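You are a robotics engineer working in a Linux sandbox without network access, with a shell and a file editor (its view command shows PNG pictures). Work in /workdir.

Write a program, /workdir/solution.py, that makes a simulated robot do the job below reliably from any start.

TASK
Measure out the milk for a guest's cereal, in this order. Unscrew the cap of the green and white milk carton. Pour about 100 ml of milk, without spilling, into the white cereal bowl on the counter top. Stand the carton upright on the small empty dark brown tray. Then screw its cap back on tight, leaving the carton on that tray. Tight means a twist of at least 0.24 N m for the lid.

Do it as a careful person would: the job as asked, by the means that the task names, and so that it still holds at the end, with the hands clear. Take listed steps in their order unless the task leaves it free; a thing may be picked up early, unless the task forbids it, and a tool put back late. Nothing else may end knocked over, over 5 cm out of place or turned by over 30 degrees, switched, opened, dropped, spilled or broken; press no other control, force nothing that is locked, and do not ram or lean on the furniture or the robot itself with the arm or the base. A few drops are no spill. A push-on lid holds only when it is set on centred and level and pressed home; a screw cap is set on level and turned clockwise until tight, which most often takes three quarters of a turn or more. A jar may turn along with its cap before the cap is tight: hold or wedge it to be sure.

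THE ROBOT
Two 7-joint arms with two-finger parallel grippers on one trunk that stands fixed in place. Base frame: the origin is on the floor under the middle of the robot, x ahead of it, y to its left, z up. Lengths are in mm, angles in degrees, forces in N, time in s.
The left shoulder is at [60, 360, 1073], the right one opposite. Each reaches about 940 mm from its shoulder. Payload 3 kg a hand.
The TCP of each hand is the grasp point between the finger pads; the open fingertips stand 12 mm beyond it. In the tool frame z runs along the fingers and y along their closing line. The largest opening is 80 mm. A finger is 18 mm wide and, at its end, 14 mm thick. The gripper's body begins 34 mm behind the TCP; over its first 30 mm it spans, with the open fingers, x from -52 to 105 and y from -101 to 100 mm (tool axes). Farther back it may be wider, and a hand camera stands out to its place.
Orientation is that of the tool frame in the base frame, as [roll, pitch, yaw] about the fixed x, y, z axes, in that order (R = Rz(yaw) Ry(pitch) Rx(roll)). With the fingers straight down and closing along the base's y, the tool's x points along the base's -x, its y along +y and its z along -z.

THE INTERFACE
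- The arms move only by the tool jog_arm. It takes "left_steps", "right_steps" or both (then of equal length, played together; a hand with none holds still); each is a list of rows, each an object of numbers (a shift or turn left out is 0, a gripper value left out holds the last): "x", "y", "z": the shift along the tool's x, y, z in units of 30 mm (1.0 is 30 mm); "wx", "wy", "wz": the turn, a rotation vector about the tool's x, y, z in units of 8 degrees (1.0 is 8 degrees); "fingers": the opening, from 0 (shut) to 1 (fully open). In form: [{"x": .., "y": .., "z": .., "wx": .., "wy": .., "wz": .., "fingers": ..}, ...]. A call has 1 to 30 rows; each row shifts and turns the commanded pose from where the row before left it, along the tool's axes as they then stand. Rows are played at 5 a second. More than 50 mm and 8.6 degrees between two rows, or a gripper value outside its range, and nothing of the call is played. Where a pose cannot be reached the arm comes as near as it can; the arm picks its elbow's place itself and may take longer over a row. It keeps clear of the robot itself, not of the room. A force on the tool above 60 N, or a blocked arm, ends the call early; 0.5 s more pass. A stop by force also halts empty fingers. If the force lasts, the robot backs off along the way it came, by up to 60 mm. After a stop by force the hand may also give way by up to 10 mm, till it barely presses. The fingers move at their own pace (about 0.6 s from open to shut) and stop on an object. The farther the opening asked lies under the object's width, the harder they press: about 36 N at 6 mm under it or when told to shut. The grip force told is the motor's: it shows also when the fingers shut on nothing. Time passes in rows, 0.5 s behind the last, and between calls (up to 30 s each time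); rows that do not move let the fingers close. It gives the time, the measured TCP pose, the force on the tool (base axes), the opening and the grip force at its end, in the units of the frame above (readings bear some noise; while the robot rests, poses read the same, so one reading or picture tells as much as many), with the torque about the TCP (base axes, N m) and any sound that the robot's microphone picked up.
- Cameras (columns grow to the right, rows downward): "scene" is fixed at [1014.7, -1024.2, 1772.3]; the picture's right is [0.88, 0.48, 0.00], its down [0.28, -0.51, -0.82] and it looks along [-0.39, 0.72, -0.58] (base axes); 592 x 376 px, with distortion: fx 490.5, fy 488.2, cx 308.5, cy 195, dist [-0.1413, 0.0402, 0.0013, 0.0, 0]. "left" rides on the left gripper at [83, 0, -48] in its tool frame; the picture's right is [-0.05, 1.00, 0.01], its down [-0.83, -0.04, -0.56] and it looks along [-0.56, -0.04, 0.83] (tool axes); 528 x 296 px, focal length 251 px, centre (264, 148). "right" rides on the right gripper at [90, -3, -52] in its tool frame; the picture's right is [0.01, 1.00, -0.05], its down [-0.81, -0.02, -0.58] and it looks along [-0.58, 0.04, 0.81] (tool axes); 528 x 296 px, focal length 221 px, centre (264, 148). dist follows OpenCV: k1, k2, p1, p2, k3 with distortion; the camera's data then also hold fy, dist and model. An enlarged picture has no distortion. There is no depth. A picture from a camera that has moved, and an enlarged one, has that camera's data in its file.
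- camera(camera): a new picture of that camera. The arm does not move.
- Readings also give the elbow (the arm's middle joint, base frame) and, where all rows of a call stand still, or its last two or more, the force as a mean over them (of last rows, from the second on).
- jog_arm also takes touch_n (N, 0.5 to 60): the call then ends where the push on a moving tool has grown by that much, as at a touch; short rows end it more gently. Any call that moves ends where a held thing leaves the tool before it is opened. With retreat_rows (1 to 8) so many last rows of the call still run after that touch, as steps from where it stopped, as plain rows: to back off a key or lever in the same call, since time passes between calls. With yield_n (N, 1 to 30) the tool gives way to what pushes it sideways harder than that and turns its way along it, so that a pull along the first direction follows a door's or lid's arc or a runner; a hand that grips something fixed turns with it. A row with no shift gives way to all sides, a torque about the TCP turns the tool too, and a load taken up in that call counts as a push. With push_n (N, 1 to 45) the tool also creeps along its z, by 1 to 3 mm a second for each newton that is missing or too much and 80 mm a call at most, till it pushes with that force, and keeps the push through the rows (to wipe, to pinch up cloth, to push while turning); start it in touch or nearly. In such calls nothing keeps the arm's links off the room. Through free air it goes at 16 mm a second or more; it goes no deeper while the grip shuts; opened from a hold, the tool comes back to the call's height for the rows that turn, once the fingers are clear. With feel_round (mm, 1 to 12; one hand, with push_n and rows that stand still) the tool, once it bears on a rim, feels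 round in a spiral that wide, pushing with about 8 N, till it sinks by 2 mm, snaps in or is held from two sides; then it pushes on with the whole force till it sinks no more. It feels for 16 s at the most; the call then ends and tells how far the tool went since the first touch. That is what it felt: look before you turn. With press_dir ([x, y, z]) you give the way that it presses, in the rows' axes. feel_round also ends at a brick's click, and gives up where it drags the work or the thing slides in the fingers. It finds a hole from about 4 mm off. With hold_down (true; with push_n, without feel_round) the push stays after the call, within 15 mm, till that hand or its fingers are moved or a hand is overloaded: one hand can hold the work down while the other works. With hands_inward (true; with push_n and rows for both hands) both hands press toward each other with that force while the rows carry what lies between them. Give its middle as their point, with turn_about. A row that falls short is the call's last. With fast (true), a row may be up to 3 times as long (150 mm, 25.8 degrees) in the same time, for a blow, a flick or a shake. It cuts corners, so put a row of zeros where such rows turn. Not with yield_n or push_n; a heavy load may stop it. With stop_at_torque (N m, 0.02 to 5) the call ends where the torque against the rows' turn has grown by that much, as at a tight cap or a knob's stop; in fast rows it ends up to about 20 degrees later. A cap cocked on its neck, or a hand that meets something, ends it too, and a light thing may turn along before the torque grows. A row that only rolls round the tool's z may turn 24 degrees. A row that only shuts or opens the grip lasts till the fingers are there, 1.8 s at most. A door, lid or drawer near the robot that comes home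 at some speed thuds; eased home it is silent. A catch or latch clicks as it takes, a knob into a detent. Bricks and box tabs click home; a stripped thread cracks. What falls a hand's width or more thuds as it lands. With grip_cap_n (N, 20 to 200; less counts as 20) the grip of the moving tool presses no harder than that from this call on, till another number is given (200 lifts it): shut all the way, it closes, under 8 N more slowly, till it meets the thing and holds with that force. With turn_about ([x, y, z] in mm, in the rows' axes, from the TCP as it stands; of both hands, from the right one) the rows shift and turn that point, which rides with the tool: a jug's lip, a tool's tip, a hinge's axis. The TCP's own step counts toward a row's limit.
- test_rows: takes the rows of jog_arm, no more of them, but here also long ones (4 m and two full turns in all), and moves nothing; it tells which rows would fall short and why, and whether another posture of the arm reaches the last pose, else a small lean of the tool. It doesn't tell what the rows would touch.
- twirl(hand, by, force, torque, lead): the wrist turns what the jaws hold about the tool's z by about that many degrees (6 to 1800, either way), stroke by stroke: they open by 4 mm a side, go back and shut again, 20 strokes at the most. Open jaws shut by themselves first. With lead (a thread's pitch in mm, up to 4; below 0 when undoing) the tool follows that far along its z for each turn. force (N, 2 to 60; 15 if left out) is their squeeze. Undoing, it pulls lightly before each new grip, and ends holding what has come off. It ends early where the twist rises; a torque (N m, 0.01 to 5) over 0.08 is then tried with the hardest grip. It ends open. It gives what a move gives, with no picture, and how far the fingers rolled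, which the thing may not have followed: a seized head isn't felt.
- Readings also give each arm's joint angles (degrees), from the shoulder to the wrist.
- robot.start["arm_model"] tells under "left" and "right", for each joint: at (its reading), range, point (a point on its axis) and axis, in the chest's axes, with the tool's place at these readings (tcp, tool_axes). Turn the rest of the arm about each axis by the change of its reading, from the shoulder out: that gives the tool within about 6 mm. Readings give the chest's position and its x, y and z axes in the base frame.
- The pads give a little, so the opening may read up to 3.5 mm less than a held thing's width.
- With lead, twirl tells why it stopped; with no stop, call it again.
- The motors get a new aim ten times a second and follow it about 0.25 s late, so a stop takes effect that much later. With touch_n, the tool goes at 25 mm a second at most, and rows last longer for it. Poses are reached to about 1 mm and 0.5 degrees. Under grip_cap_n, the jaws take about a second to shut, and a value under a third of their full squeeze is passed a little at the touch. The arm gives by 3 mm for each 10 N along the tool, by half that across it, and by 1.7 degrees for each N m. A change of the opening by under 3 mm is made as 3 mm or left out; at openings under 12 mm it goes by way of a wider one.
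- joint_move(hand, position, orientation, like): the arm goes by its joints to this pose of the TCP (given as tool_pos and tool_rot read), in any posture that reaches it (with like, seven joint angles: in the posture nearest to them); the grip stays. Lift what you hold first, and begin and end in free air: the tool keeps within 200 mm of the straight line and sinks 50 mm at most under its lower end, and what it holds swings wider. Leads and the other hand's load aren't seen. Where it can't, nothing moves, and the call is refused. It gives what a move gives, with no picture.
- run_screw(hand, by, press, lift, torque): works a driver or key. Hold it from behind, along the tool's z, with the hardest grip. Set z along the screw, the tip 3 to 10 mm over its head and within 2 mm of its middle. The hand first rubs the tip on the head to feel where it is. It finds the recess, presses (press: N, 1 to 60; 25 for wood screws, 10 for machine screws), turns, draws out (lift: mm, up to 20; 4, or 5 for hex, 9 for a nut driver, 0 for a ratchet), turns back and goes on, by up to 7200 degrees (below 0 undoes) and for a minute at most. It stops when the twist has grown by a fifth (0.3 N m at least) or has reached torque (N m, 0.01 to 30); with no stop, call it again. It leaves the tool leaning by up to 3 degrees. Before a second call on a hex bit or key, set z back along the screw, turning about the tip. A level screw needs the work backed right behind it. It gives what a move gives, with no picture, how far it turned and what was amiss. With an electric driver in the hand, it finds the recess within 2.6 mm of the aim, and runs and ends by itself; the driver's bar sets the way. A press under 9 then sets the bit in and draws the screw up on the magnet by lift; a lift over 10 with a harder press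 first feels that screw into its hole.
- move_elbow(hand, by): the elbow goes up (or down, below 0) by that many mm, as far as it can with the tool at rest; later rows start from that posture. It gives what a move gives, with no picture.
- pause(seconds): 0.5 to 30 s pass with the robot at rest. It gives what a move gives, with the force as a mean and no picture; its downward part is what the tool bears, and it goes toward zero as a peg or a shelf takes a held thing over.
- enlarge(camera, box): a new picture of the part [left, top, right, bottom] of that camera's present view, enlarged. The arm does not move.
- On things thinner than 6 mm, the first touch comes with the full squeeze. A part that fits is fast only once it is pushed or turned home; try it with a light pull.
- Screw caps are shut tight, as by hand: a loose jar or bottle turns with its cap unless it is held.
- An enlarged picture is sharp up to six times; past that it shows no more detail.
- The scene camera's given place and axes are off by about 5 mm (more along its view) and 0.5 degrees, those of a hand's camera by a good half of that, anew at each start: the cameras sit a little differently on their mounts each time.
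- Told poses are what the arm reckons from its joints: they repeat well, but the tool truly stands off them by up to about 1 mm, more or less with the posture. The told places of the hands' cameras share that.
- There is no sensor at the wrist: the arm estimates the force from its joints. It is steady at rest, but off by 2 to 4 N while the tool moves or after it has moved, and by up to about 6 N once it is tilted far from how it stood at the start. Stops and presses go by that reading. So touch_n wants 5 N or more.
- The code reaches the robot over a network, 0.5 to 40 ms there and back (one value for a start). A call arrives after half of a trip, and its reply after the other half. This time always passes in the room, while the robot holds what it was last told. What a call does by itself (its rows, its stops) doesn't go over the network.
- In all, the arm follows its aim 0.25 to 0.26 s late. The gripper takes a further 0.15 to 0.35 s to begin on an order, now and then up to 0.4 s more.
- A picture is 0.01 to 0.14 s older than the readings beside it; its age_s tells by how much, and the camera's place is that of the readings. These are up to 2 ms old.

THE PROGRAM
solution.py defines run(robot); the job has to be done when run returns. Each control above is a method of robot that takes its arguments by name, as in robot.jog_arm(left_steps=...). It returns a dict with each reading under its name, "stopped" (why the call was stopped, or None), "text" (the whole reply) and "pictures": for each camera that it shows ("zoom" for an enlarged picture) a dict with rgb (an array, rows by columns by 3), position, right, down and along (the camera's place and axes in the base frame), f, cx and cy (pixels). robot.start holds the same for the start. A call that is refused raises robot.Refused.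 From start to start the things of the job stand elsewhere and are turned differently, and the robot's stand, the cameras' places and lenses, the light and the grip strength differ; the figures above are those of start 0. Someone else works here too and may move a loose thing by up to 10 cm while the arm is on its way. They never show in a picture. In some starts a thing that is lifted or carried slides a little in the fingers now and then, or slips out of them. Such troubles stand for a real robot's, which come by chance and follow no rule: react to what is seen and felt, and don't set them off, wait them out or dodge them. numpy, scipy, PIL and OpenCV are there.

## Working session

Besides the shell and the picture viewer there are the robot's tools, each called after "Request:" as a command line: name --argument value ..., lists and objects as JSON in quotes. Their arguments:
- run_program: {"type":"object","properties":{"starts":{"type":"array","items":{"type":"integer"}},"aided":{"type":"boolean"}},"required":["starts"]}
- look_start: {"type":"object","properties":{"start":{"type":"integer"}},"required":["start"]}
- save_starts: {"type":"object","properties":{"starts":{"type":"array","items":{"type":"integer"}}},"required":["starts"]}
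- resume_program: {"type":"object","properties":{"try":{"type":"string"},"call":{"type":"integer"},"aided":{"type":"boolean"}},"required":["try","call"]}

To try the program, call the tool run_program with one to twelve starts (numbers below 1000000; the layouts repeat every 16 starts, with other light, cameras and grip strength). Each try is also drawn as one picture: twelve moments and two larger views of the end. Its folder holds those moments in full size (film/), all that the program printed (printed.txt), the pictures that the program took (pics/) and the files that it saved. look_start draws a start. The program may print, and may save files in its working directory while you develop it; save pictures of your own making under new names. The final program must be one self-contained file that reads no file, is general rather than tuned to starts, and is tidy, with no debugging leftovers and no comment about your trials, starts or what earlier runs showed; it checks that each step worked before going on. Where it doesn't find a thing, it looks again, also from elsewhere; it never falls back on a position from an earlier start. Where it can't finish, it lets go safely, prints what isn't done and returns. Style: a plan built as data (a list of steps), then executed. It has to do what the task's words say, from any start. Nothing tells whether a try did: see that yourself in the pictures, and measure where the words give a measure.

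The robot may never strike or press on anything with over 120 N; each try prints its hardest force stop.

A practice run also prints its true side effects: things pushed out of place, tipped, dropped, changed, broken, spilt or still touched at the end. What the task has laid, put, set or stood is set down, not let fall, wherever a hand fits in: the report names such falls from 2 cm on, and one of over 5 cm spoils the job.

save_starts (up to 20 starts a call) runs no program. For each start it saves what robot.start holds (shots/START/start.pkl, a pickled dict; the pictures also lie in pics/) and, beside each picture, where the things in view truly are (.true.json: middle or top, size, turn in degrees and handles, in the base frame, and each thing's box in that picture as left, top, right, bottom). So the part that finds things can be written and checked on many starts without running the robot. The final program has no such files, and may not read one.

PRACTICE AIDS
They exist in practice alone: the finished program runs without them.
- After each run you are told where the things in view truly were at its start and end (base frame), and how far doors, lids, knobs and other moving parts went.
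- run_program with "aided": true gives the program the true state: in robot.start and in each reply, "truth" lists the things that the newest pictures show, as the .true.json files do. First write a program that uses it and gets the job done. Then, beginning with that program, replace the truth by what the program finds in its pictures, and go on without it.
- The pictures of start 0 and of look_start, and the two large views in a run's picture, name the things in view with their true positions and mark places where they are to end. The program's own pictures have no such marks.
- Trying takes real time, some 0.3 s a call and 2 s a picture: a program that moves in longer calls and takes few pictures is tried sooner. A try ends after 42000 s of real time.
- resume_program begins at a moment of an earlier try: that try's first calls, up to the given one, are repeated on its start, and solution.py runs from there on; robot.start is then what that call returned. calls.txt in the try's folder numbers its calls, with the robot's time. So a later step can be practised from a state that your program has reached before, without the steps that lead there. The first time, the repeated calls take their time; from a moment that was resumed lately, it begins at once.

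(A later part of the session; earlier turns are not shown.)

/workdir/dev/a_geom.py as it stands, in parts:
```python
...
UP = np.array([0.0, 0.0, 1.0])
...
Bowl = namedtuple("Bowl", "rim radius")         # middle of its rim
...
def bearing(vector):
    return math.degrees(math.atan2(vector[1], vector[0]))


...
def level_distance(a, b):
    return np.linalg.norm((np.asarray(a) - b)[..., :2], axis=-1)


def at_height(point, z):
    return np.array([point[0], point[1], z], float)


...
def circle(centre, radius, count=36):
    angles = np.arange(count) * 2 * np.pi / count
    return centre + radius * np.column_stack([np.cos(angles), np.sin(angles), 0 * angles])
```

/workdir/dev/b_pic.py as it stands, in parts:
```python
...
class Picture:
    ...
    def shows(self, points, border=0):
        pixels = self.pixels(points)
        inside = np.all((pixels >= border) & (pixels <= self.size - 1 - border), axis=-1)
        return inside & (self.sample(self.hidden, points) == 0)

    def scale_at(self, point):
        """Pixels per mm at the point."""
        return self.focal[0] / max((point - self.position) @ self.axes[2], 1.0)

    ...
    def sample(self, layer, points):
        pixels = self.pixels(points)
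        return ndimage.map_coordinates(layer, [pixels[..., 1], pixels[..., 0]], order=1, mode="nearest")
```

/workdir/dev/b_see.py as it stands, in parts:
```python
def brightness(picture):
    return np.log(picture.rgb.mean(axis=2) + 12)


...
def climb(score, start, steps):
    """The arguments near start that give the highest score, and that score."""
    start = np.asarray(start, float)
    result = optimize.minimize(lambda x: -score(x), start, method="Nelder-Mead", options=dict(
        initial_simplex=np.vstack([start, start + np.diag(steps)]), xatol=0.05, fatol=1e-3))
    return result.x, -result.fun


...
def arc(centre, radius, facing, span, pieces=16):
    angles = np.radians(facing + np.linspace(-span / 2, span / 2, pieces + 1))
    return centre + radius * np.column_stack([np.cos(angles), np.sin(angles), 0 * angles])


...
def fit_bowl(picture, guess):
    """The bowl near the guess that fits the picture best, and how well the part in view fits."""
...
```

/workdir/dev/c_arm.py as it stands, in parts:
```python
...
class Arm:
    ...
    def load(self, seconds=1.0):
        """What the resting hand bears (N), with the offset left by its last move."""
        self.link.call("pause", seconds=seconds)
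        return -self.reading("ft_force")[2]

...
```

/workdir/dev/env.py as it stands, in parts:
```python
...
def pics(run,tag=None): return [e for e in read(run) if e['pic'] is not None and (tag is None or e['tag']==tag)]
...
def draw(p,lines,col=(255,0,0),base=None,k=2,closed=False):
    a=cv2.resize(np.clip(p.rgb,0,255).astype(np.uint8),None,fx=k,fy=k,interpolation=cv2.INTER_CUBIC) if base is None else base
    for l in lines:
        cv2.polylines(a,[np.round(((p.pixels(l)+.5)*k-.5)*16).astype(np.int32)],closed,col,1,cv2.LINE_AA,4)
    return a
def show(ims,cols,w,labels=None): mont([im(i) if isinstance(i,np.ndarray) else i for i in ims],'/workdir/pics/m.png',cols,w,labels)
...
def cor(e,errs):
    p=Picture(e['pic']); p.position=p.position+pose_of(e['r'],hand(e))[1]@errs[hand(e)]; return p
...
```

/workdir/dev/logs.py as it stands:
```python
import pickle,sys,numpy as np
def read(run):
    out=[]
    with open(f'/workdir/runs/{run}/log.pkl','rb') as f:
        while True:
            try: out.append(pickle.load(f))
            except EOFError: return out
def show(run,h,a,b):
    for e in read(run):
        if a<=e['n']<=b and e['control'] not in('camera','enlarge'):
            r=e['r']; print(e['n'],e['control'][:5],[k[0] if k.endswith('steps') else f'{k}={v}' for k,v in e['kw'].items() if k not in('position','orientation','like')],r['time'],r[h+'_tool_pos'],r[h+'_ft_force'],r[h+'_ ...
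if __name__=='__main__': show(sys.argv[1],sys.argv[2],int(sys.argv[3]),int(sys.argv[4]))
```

View /workdir/pics/m.png

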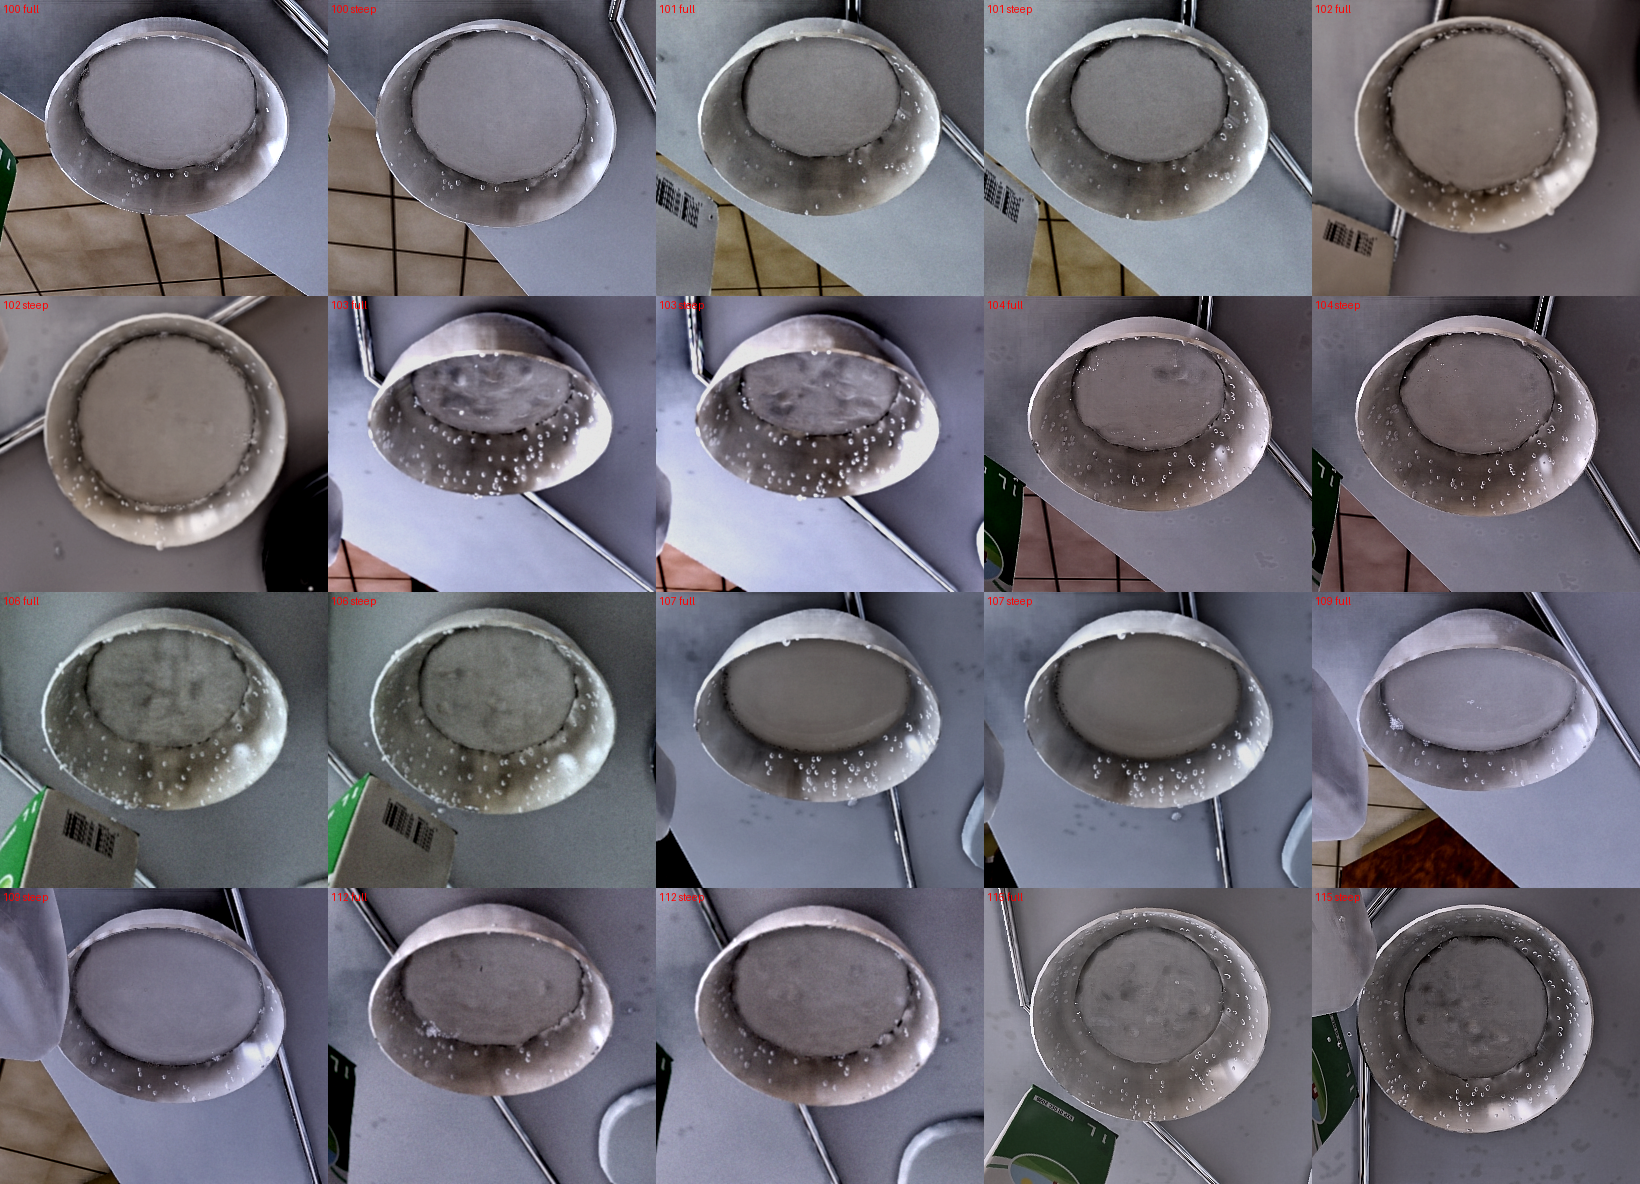

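```bash
cd /workdir && cat > dev/t_pool.py <<'EOF'
exec(open('/workdir/dev/env.py').read())
def state(run,step): return pickle.load(open(f'/workdir/runs/{run}/state_{step}.pkl','rb'))
def ridge(p,near,s=0.8):
    sc=p.scale_at(near); b=brightness(p)
    return cv2.GaussianBlur(b,(0,0),3*s*sc)-cv2.GaussianBlur(b,(0,0),s*sc)
def visible(p,bowl,pts):
    t=(bowl.rim[2]-pts[...,2:])/(p.position[2]-pts[...,2:])
    return level_distance(pts+t*(p.position-pts),bowl.rim)<bowl.radius-6
def free_fit(p,bowl):
    R=ridge(p,bowl.rim)
    best=[]
    for z in np.arange(-54,-10,0.5):
        rs=np.arange(25,62,0.5)
        pts=np.array([circle(bowl.rim+z*UP,r,90) for r in rs])
        v=visible(p,bowl,pts)
        sc=(np.tanh(p.sample(R,pts)/0.08)*v).sum(1)/np.maximum(v.sum(1),45)
        k=sc.argmax(); best.append((sc[k],z,rs[k]))
    return max(best)
if __name__=='__main__':
  ims=[];lab=[]
  for s in (100,101,102,103,104,106,107,109,112,115):
    run=f'011_start{s}'; st=state(run,'pour_milk')
    for t in ('full','steep'):
        e=pics(run,t)[0]; p=cor(e,st['lens']); bowl,m=fit_bowl(p,Bowl(*st['bowl']))
        sc,z,r=free_fit(p,bowl)
        el=math.degrees(math.atan2(p.position[2]-bowl.rim[2],level_distance(p.position,bowl.rim)))
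        print(s,t,'el %.0f'%el,'bowl r %.1f'%bowl.radius,bowl.rim-st['bowl'][0],'m %.2f'%m,'score %.2f z %.1f r %.1f'%(sc,z,r))
        ims.append(draw(p,[circle(bowl.rim+z*UP,r,60),circle(*bowl,60)],closed=True,k=1)[:,100:428]); lab.append(f'{s} {t}')
  show(ims,5,328,lab)
EOF
python3 dev/t_pool.py
```

```text
100 full el 47 bowl r 67.4 [-0.1  1.1  0. ] m 0.46 score 0.70 z -25.0 r 52.0
100 steep el 54 bowl r 67.5 [0.6 2.3 0. ] m 0.60 score 0.71 z -23.5 r 51.5
101 full el 47 bowl r 66.9 [0.6 0.8 0. ] m 0.53 score 0.59 z -29.0 r 46.5
101 steep el 49 bowl r 66.6 [ 0.2 -1.1  0. ] m 0.68 score 0.47 z -30.5 r 46.5
102 full el 59 bowl r 68.8 [-0.2  0.3  0. ] m 0.81 score 0.57 z -25.0 r 53.0
102 steep el 69 bowl r 68.5 [0.7 0.7 0. ] m 0.80 score 0.60 z -26.5 r 53.0
103 full el 35 bowl r 67.1 [-0.5 -0.4  0. ] m 0.67 score 0.44 z -30.5 r 45.5
103 steep el 37 bowl r 67.2 [-0.5 -0.   0. ] m 0.58 score 0.31 z -25.5 r 56.0
104 full el 46 bowl r 66.3 [0.4 0.  0. ] m 0.57 score 0.56 z -32.0 r 46.5
104 steep el 49 bowl r 66.0 [ 1.  -0.4  0. ] m 0.48 score 0.51 z -42.0 r 52.0
106 full el 47 bowl r 66.9 [-0.2  0.8  0. ] m 0.40 score 0.44 z -32.5 r 46.5
106 steep el 50 bowl r 66.5 [-0.4  2.4  0. ] m 0.34 score 0.57 z -31.5 r 46.0
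107 full el 41 bowl r 67.4 [-0.3  0.8  0. ] m 0.52 score 0.77 z -26.0 r 54.0
107 steep el 45 bowl r 66.3 [0.7 0.6 0. ] m 0.44 score 0.72 z -27.5 r 55.0
109 full el 36 bowl r 66.4 [0.1 0.5 0. ] m 0.62 score 0.58 z -20.5 r 54.0
109 steep el 47 bowl r 66.3 [-0.4  0.3  0. ] m 0.44 score 0.68 z -21.0 r 56.0
112 full el 41 bowl r 67.1 [0.2 0.5 0. ] m 0.67 score 0.39 z -32.5 r 60.0
112 steep el 47 bowl r 66.8 [-1.4  2.2  0. ] m 0.70 score 0.56 z -24.0 r 51.5
115 full el 59 bowl r 65.7 [-0.1 -0.2  0. ] m 0.63 score 0.68 z -33.0 r 44.0
115 steep el 70 bowl r 66.5 [-0.8 -0.9  0. ] m 0.62 score 0.52 z -35.5 r 44.0
```

View /workdir/pics/m.png

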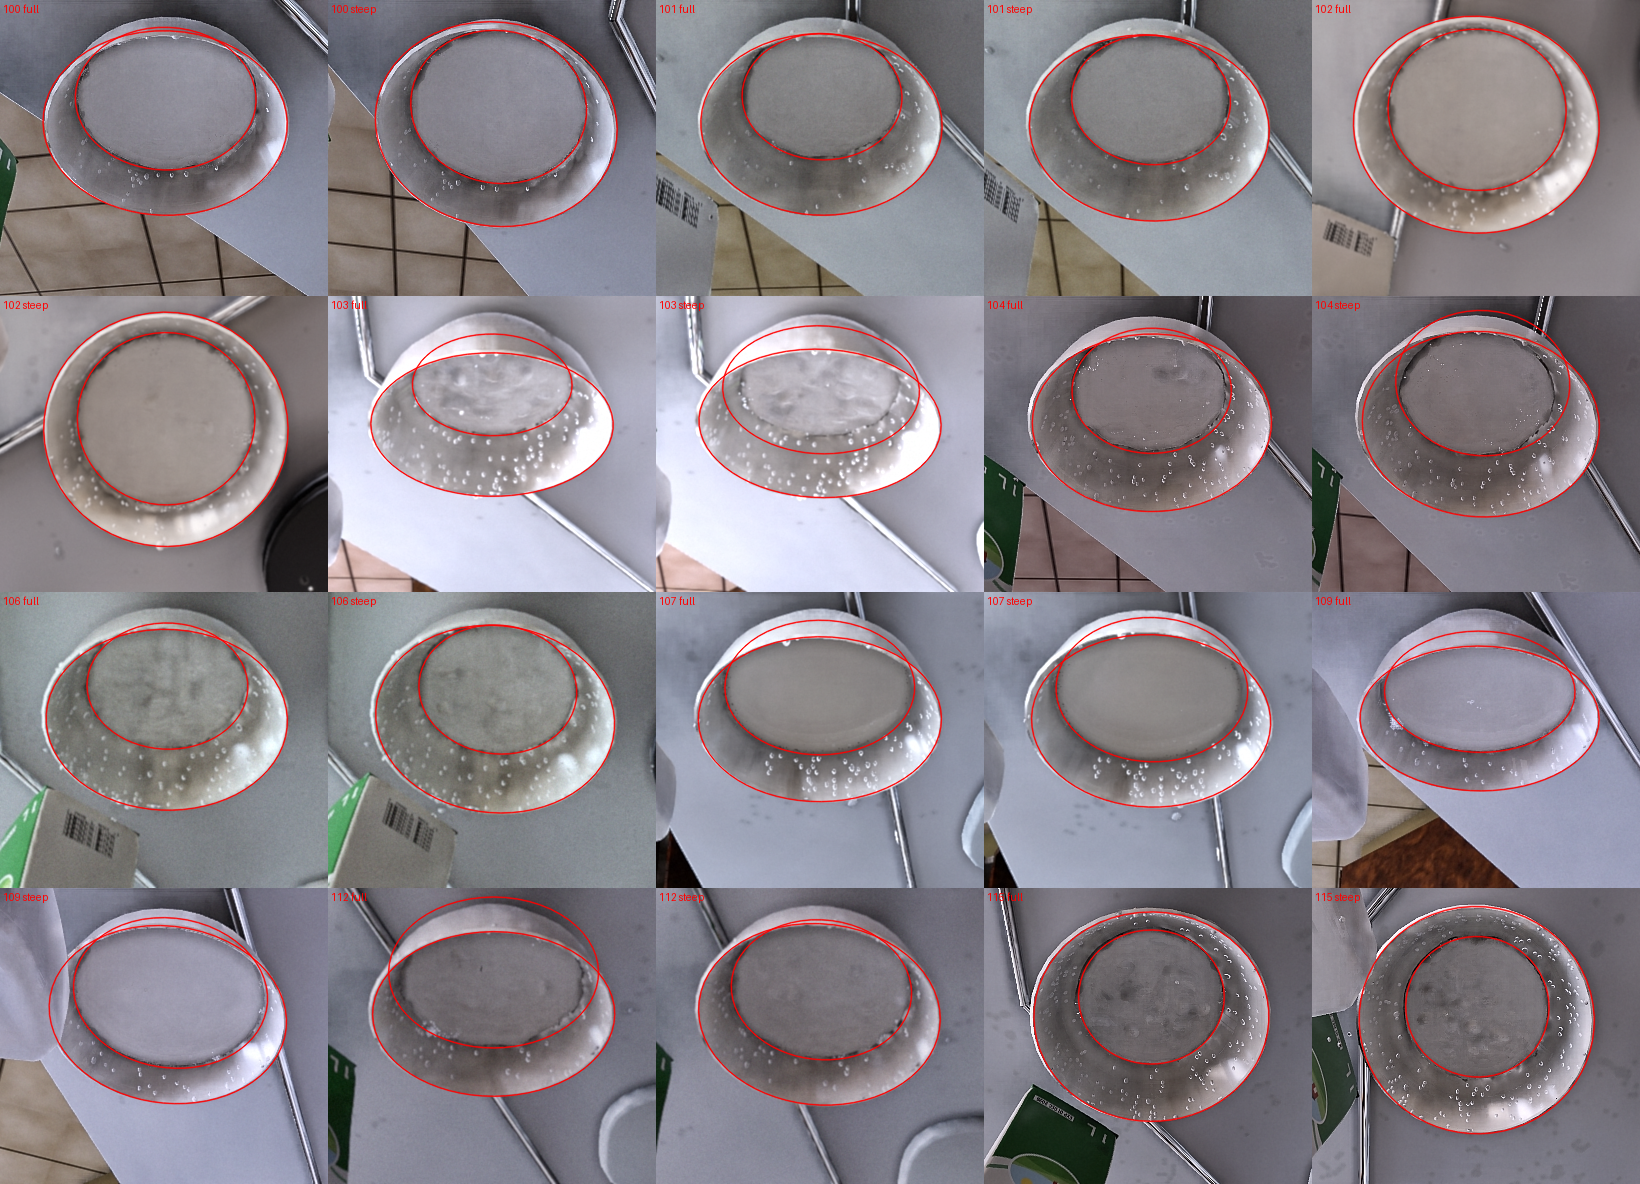

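```bash
cd /workdir && cat > /tmp/g.py <<'EOF'
exec(open('/workdir/dev/env.py').read())
ims=[];lab=[]
for s in sys.argv[1:]:
    run=f'011_start{s}'
    P=pics(run); k=[i for i,e in enumerate(P) if e['tag']=='flow1'][0]; k2=[i for i,e in enumerate(P) if e['tag']=='full'][0]
    for e in P[k-2:k2+1]:
        a=e['pic']['rgb'][10:250,130:400].astype(np.float32)
        lo,hi=np.percentile(a[50:200,40:230],[1,99.5]); 
        ims.append((a-lo)/(hi-lo)*200+30); lab.append(f"{s} {e['tag']} {e['r']['time']}")
show(ims,7,230,lab)
EOF
python3 /tmp/g.py 107 109
```

```text
(no output)
```

View /workdir/pics/m.png

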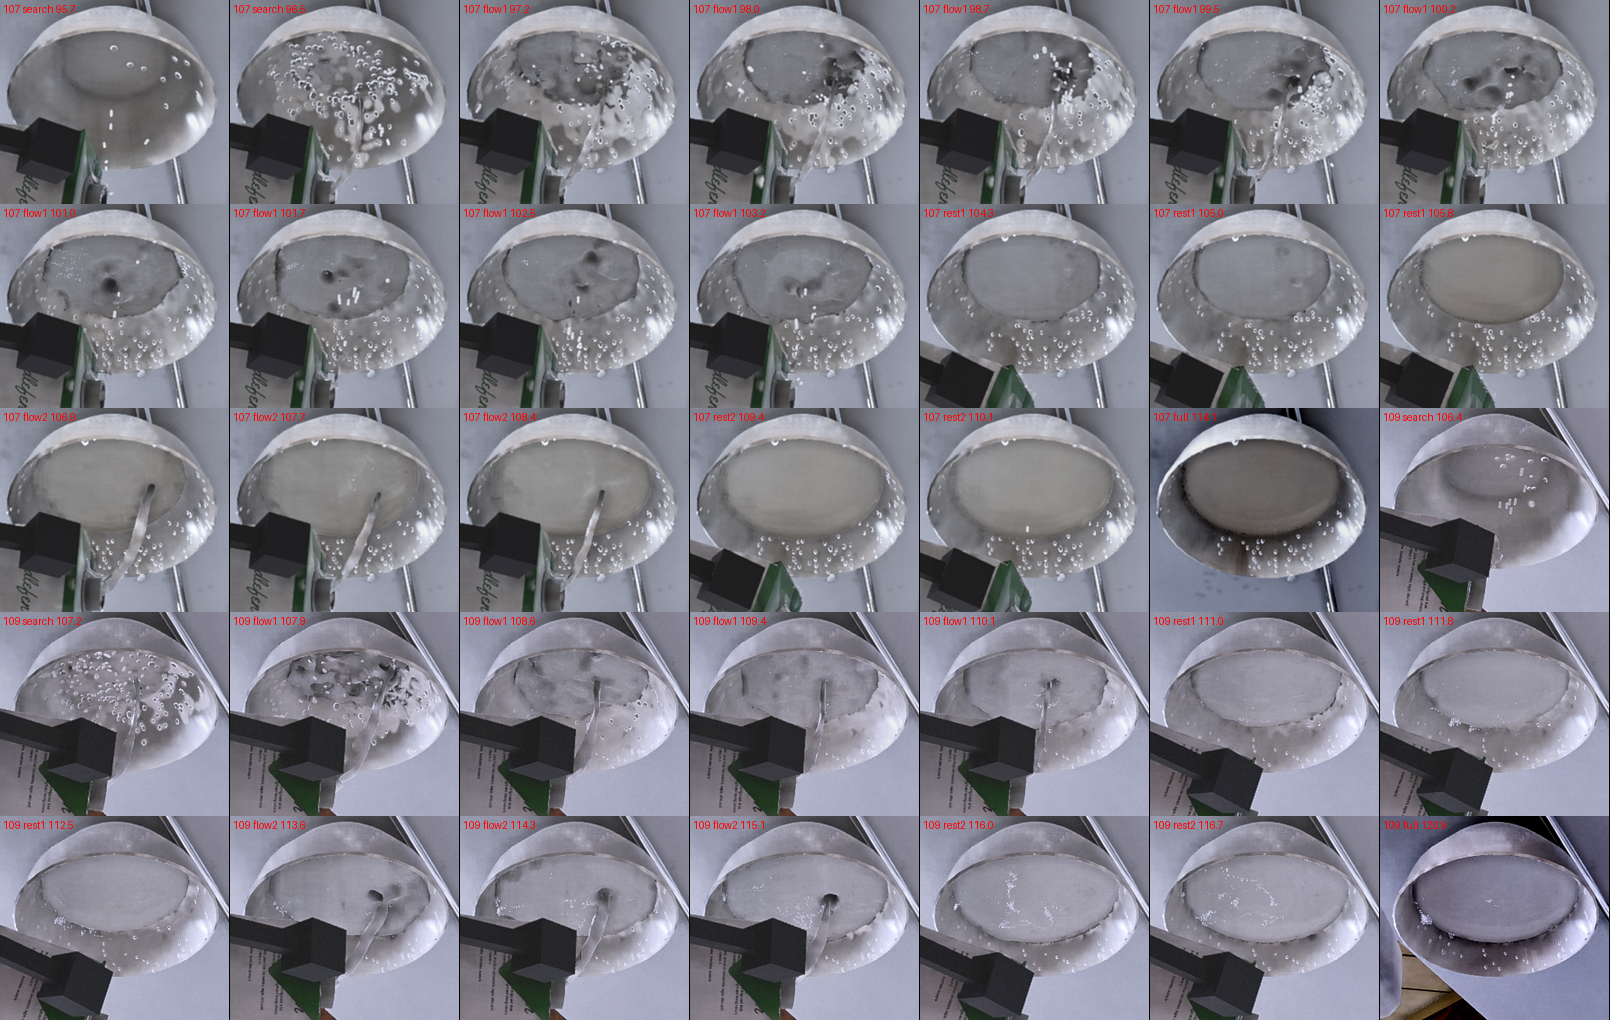

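```bash
cd /workdir && cat > /tmp/g.py <<'EOF'
exec(open('/workdir/dev/env.py').read())
ims=[];lab=[]
for s in (100,101,102,103,104,106,107,109,112,115):
    run=f'011_start{s}'
    P=pics(run,'empty')
    a=np.mean([e['pic']['rgb'][:270,100:428].astype(np.float32) for e in P[:2]],0)
    a=cv2.GaussianBlur(a,(0,0),1)
    lo,hi=np.percentile(a[60:200,80:250],[1,97]); 
    ims.append((a-lo)/(hi-lo)*200+30); lab.append(f"{s}")
show(ims,5,320,lab)
print(open('/workdir/shots/0/pics/000_scene.true.json').read()[:100] if os.path.exists('/workdir/shots/0/pics/000_scene.true.json') else os.listdir('/workdir/shots/0'))
import json,glob
for f in glob.glob('/workdir/shots/0/**/*scene*.true.json',recursive=True):
    d=json.load(open(f)); 
    for t in (d if isinstance(d,list) else d['things']):
        if 'bowl' in t['name'] or 'milk' in t['name'] or 'lid' in t['name']: print(t)
EOF
python3 /tmp/g.py
```

```text
{"time_s": 0.0, "things": [{"name": "milk carton", "centre": [582.0, -145.0, 1000.0], "size": [69.0,
{'name': 'milk carton', 'centre': [582.0, -145.0, 1000.0], 'size': [69.0, 69.0, 233.0], 'yaw': -30.0, 'tilt': 0, 'foot_top_z': [884.0, 1117.0], 'box': [306, 172, 343, 261]}
{'name': 'cereal bowl', 'centre': [772.0, -278.0, 913.0], 'size': [136.0, 129.0, 55.0], 'yaw': 79.0, 'tilt': 0, 'foot_top_z': [886.0, 941.0], 'box': [341, 271, 401, 319]}
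{'name': 'lid', 'centre': [582.0, -145.0, 1115.0], 'size': [27.0, 27.0, 11.0], 'yaw': -30.0, 'tilt': 0, 'foot_top_z': [1109.0, 1120.0], 'box': [318, 174, 330, 183]}
```

View /workdir/pics/m.png

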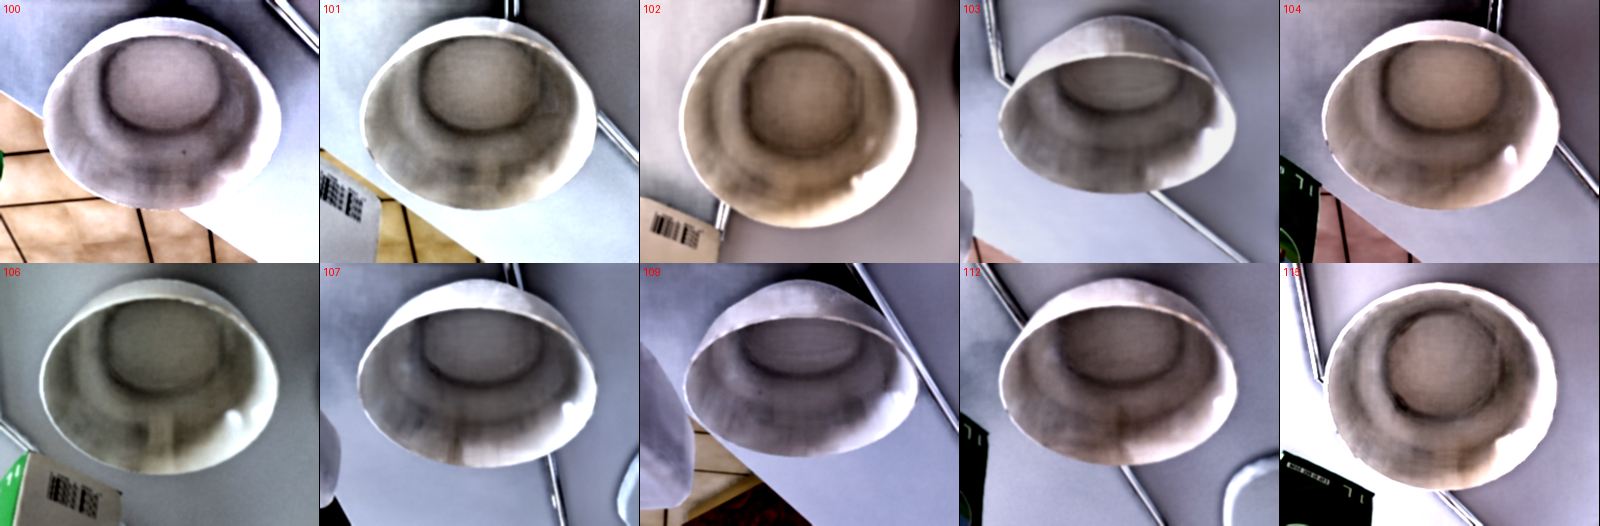

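```bash
cd /workdir && cat > /tmp/g.py <<'EOF'
__name__='x'
exec(open('/workdir/dev/t_pool.py').read())
def oval(c,r,a,b,n=60):
    t=np.arange(n+1)*2*np.pi/n; rr=r*(1+(a*np.cos(2*t)+b*np.sin(2*t))/67)
    return c+np.column_stack([rr*np.cos(t),rr*np.sin(t),0*t])
def fit_rim(p,bowl):
    # bright ridge of the rim's top
    x=np.array([0,0,-2,0,0.])
    for s in (1.6,0.9):
        R=-ridge(p,bowl.rim,s)
        f=lambda x: np.tanh(p.sample(R,oval(bowl.rim+at_height(x,0),67.5+x[2],x[3],x[4]))/0.1).mean()
        x,m=climb(f,x,[1]*5)
    return x,m
ims=[];lab=[]
for s in (100,101,102,103,104,106,107,109,112,115):
    run=f'011_start{s}'; st=state(run,'pour_milk')
    e=pics(run,'empty')[0]; p=cor(e,st['lens']); bowl=Bowl(*st['bowl'])
    x,m=fit_rim(p,bowl); c=bowl.rim+at_height(x,0)
    R=ridge(p,bowl.rim,2.0); best=[]
    for z in np.arange(-58,-36,0.5):
        for r in np.arange(28,42,.5):
            pts=oval(c+z*UP,r,x[3],x[4]); v=visible(p,bowl,pts)
            best.append(((np.tanh(p.sample(R,pts)/0.05)*v).sum()/max(v.sum(),25),z,r))
    sc,z,r=max(best)
    print(s,x,'%.2f'%m,'floor %.2f z %.1f r %.1f'%(sc,z,r), 'rim-counter',bowl.rim[2]-st['counter'])
    p.rgb=(p.rgb-100)*2
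    ims.append(draw(p,[oval(c+z*UP,r,x[3],x[4]),oval(c,67.5+x[2],x[3],x[4])],closed=True,k=1)[:270,100:428]); lab.append(f'{s}')
show(ims,5,320,lab)
EOF
python3 /tmp/g.py
```

```text
100 [-0.2  0.6 -1.5 -0.2  0.2] 0.68 floor 0.95 z -40.0 r 38.0 rim-counter 56.0
101 [-1.4 -0.3 -0.5 -1.2  0.6] 0.68 floor 0.88 z -41.5 r 38.5 rim-counter 56.0
102 [-0.8  0.5 -0.7  0.1  0. ] 0.85 floor 0.81 z -40.5 r 36.0 rim-counter 56.0
103 [-2.7 -0.2 -0.3 -0.8  0.9] 0.67 floor 0.92 z -40.5 r 38.0 rim-counter 56.0
104 [-1.6 -0.2 -1.4 -0.4 -0.5] 0.72 floor 0.89 z -40.0 r 37.5 rim-counter 56.0
106 [-2.2  2.5 -0.6 -0.3  0.1] 0.82 floor 0.71 z -38.5 r 36.5 rim-counter 56.0
107 [-2.1  0.3 -0.2  0.5 -0.6] 0.73 floor 0.89 z -40.5 r 38.5 rim-counter 56.0
109 [-2.4  0.  -1.  -1.2  0.7] 0.72 floor 0.93 z -40.5 r 38.0 rim-counter 56.0
112 [-2.6  0.8 -0.6 -0.9 -0.1] 0.75 floor 0.82 z -38.0 r 36.0 rim-counter 56.0
115 [-2.  -1.1 -1.9 -0.5  0. ] 0.85 floor 0.73 z -41.5 r 36.5 rim-counter 56.0
```

View /workdir/pics/m.png

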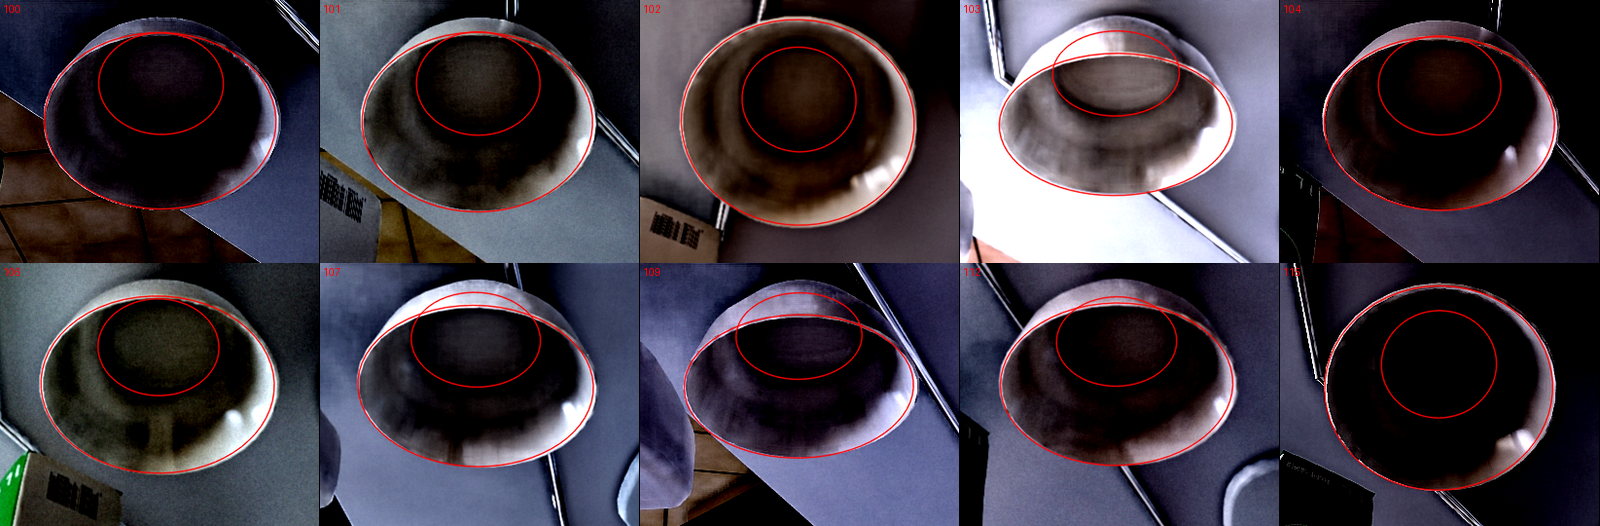

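```bash
cd /workdir; cat > /tmp/g.py <<'EOF'
__name__='x'
exec(open('/workdir/dev/t_pool.py').read())
PZ=[-40.5,-34,-31,-25,-21,-10,0]; PR=[37,44,46.7,52,55,61.5,66]
def fit_rim(p,bowl):
    x=np.array([0,0,-1.])
    for s in (1.6,0.9):
        R=-ridge(p,bowl.rim,s)
        def f(x):
            pts=circle(bowl.rim+at_height(x,0),67.5+x[2],60); return np.tanh(p.sample(R,pts)/0.1).mean()
        x,m=climb(f,x,[1]*3)
    return Bowl(bowl.rim+at_height(x,0),67.5+x[2])
ims=[];lab=[]
for s in (100,101,102,103,104,106,107,109,112,115):
    run=f'011_start{s}'; st=state(run,'pour_milk')
    p0=cor(pics(run,'empty')[0],st['lens']); bowl=fit_rim(p0,Bowl(*st['bowl']))
    far=bearing(bowl.rim-p0.position)
    zs=np.arange(0,-45,-.5); pts=np.array([arc(bowl.rim+z*UP,np.interp(z,[-45]+PZ,[28]+PR),far,240,200) for z in zs])
    for e in (pics(run,'rest1')[0],pics(run,'rest1')[2],pics(run,'rest2')[1],pics(run,'full')[0]):
        p=cor(e,st['lens']); a=np.stack([p.sample(p.rgb[...,c],pts) for c in range(3)],-1)
        m=np.median(a[30:80]); ims.append((a-m)/m*500+128); lab.append(f"{s} {e['tag']}")
    print(s,bowl.radius,bowl.rim-st['bowl'][0])
show(ims,5,320,lab)
EOF
python3 /tmp/g.py
```

```text
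100 66.00565515333389 [-0.1  0.6  0. ]
101 66.8692617612381 [-1.2  0.1  0. ]
102 66.77256542601988 [-0.9  0.5  0. ]
103 67.17517479181332 [-2.6  0.   0. ]
104 65.92978760210778 [-1.8  0.   0. ]
106 67.02620467818474 [-2.2  2.5  0. ]
107 67.05860319910227 [-2.3  0.3  0. ]
109 66.44392586965267 [-2.1  0.4  0. ]
112 66.7504147897062 [-2.4  1.1  0. ]
115 65.50282308441284 [-2.  -1.2  0. ]
```

View /workdir/pics/m.png

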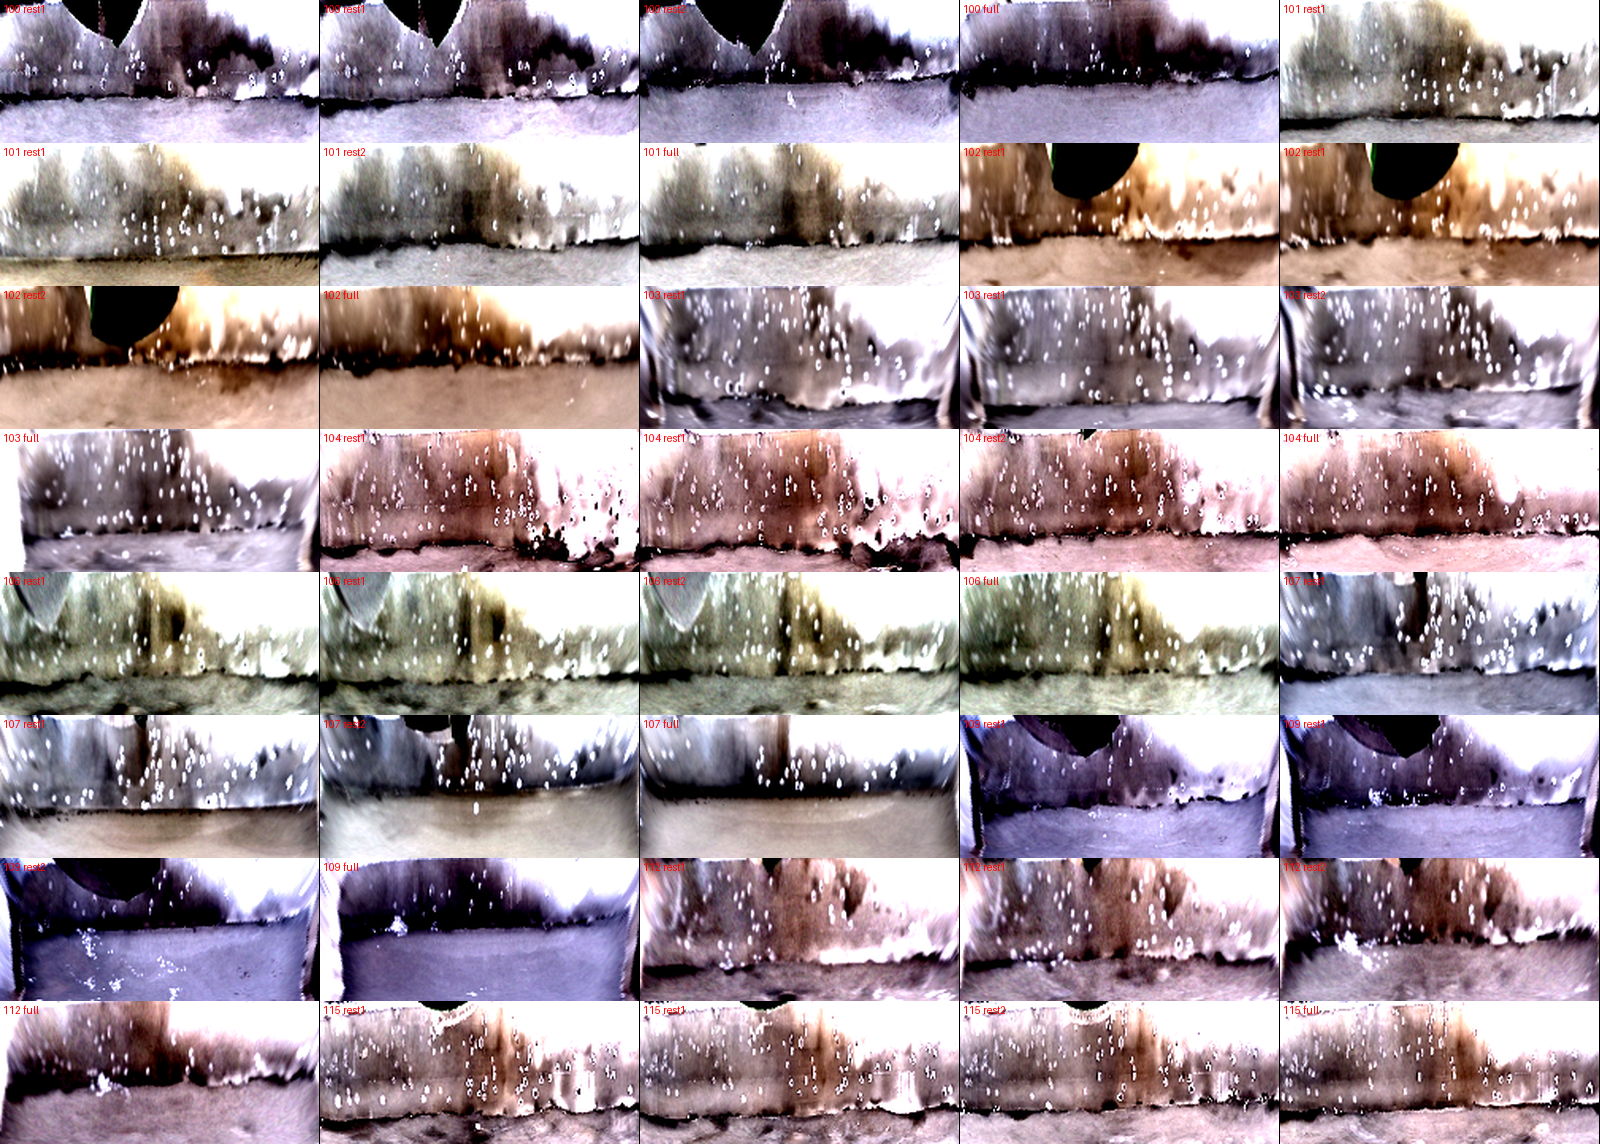

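```bash
cd /workdir && cat > dev/t_level.py <<'EOF'
__name__='x'
exec(open('/workdir/dev/t_pool.py').read())
WALL=np.array([[0,66],[10,61.5],[21,55],[25,52],[31,46.7],[34,44],[40.5,37],[41.5,30],[42,0]])
def held_by_bowl(depth):
    d=np.linspace(depth,WALL[-1,0],60); return np.pi*np.mean(np.interp(d,*WALL.T)**2)*(WALL[-1,0]-depth)/1000
def fit_rim(p,bowl):
    x=np.array([0,0,-1.])
    for s in (1.6,0.9):
        R=-ridge(p,bowl.rim,s)
        def f(x):
            pts=circle(bowl.rim+at_height(x,0),67.5+x[2],60); return (np.tanh(p.sample(R,pts)/0.1)*p.shows(pts)).mean()
        x,m=climb(f,x,[1]*3)
    return Bowl(bowl.rim+at_height(x,0),67.5+x[2])
def level(p,bowl):
    depths=np.arange(6,41.6,.5); far=bearing(bowl.rim-p.position)
    wall=np.array([arc(bowl.rim-d*UP,np.interp(d,*WALL.T),far,200,200) for d in depths])
    shade=p.sample(brightness(p),wall)
    shade=ndimage.grey_opening(ndimage.gaussian_filter(shade,0.7),(1,7))
    crease=ndimage.gaussian_filter(shade,(4,1.5),mode='nearest')-ndimage.gaussian_filter(shade,(1.2,1.5),mode='nearest')
    seen=ndimage.minimum_filter(p.shows(wall),7)
    dark=ndimage.maximum_filter(np.tanh(crease/0.03),(3,1))*seen
    sc=ndimage.gaussian_filter1d(dark.sum(1)/np.maximum(seen.sum(1),100),1.0)
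    k=sc.argmax(); other=sc[np.abs(depths-depths[k])>3].max()
    w=np.maximum(sc-0.8*sc[k],0)*(np.abs(depths-depths[k])<3)
    return (w*depths).sum()/w.sum(),sc[k],other
if 1:
  D={}
  for s in (100,101,102,103,104,106,107,109,112,115):
    run=f'011_start{s}'; st=state(run,'pour_milk'); P=pics(run)
    p0=cor([e for e in P if e['tag']=='empty'][0],st['lens']); bowl=fit_rim(p0,Bowl(*st['bowl']))
    out=f'{s}:'; last=None; D[s]=[]
    for e in P:
        if e['tag'] in ('empty','flow1','rest1','flow2','rest2','full','steep') and e['control']=='enlarge':
            p=cor(e,st['lens']); b=fit_rim(p,bowl) if e['tag']=='steep' else bowl
            d,sc,o=level(p,b)
            if e['tag']!=last: out+=f" |{e['tag']}"
            last=e['tag']; out+=' %.0f'%held_by_bowl(d)+('(%d/%d)'%(10*sc,10*o) if last[0]!='f' or last=='full' else '')
            D[s].append((e['tag'],e['r']['time'],held_by_bowl(d)))
    print(out)
  pickle.dump(D,open('/tmp/levels.pkl','wb'))
EOF
python3 dev/t_level.py
```

```text
100: |empty 8(9/5) 8(9/5) |flow1 2 15 30 35 45 49 60 60 62 |rest1 60(8/3) 60(7/3) 60(7/4) |flow2 111 100 100 |rest2 99(8/2) 100(9/2) |full 102(9/3) 103(9/3) |steep 100(9/4)
101: |empty 8(9/5) 7(9/5) |flow1 12 4 2 2 13 10 12 17 16 |rest1 20(9/5) 23(9/5) 24(9/4) |flow2 26 58 59 |rest2 52(7/4) 51(7/4) |full 54(9/4) 53(8/4) |steep 57(9/4)
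102: |empty 8(6/5) 8(6/5) |flow1 3 126 54 58 |rest1 66(6/4) 58(9/4) 64(7/3) |flow2 128 99 118 |rest2 105(8/4) 106(8/2) |full 111(8/4) 107(8/3) |steep 109(8/5)
103: |empty 7(9/5) 7(9/5) |flow1 123 4 2 4 14 22 |rest1 21(6/3) 17(9/3) 20(7/3) |flow2 31 35 47 |rest2 24(3/3) 44(6/3) |full 55(7/4) 53(7/4) |steep 52(6/4)
104: |empty 7(9/4) 7(9/4) |flow1 9 4 3 8 5 9 17 21 13 |rest1 23(6/4) 22(6/5) 19(6/5) |flow2 29 30 43 |rest2 45(6/4) 45(9/4) |full 47(9/4) 47(9/5) |steep 44(9/5)
106: |empty 6(7/5) 6(7/6) |flow1 9 2 10 32 |rest1 44(6/5) 34(8/5) 35(8/5) |flow2 126 57 47 |rest2 51(6/5) 54(9/6) |full 52(8/5) 52(7/5) |steep 52(7/5)
107: |empty 9(8/4) 9(8/4) |flow1 4 11 19 26 34 39 43 46 48 |rest1 53(7/4) 49(8/4) 62(9/3) |flow2 75 116 115 |rest2 124(7/3) 125(7/4) |full 112(9/1) 112(9/1) |steep 113(9/2)
109: |empty 7(8/5) 7(9/5) |flow1 1 1 65 73 |rest1 79(8/3) 80(5/2) 80(7/2) |flow2 76 113 129 |rest2 139(9/1) 140(8/1) |full 148(8/1) 146(8/1) |steep 139(9/1)
112: |empty 6(8/6) 6(8/6) |flow1 5 16 24 44 |rest1 39(7/5) 51(7/4) 52(8/4) |flow2 12 109 100 |rest2 95(6/2) 97(6/2) |full 104(7/2) 98(7/2) |steep 102(8/2)
115: |empty 7(7/5) 7(7/5) |flow1 2 2 1 160 22 20 23 24 24 |rest1 26(6/4) 35(6/4) 26(7/4) |flow2 30 26 50 |rest2 38(6/5) 42(7/4) |full 42(9/5) 42(9/5) |steep 41(8/6)
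```

```bash
cd /workdir && cat > /tmp/g.py <<'EOF'
src=open('/workdir/dev/t_level.py').read().split('if 1:')[0]; exec(src)
ims=[];lab=[]
for s,sel in ((107,(('rest1',1),('rest1',2),('rest2',1),('full',0))),(101,(('rest1',1),('rest1',2),('flow2',0),('full',0))),):
    run=f'011_start{s}'; st=state(run,'pour_milk')
    p0=cor(pics(run,'empty')[0],st['lens']); bowl=fit_rim(p0,Bowl(*st['bowl']))
    for t,i in sel:
        e=pics(run,t)[i]; p=cor(e,st['lens']); d=level(p,bowl)[0]
        m=np.median(p.rgb[60:200,180:340]); p.rgb=(p.rgb-m)/m*350+128
        a=draw(p,[arc(bowl.rim-d*UP,np.interp(d,*WALL.T),f,8,3) for f in range(0,360,45)],k=2)
        ims.append(a[60:400,300:740]); lab.append(f'{s} {t} {d:.1f} {held_by_bowl(d):.0f}')
show(ims,4,400,lab)
EOF
python3 /tmp/g.py
```

```text
(no output)
```

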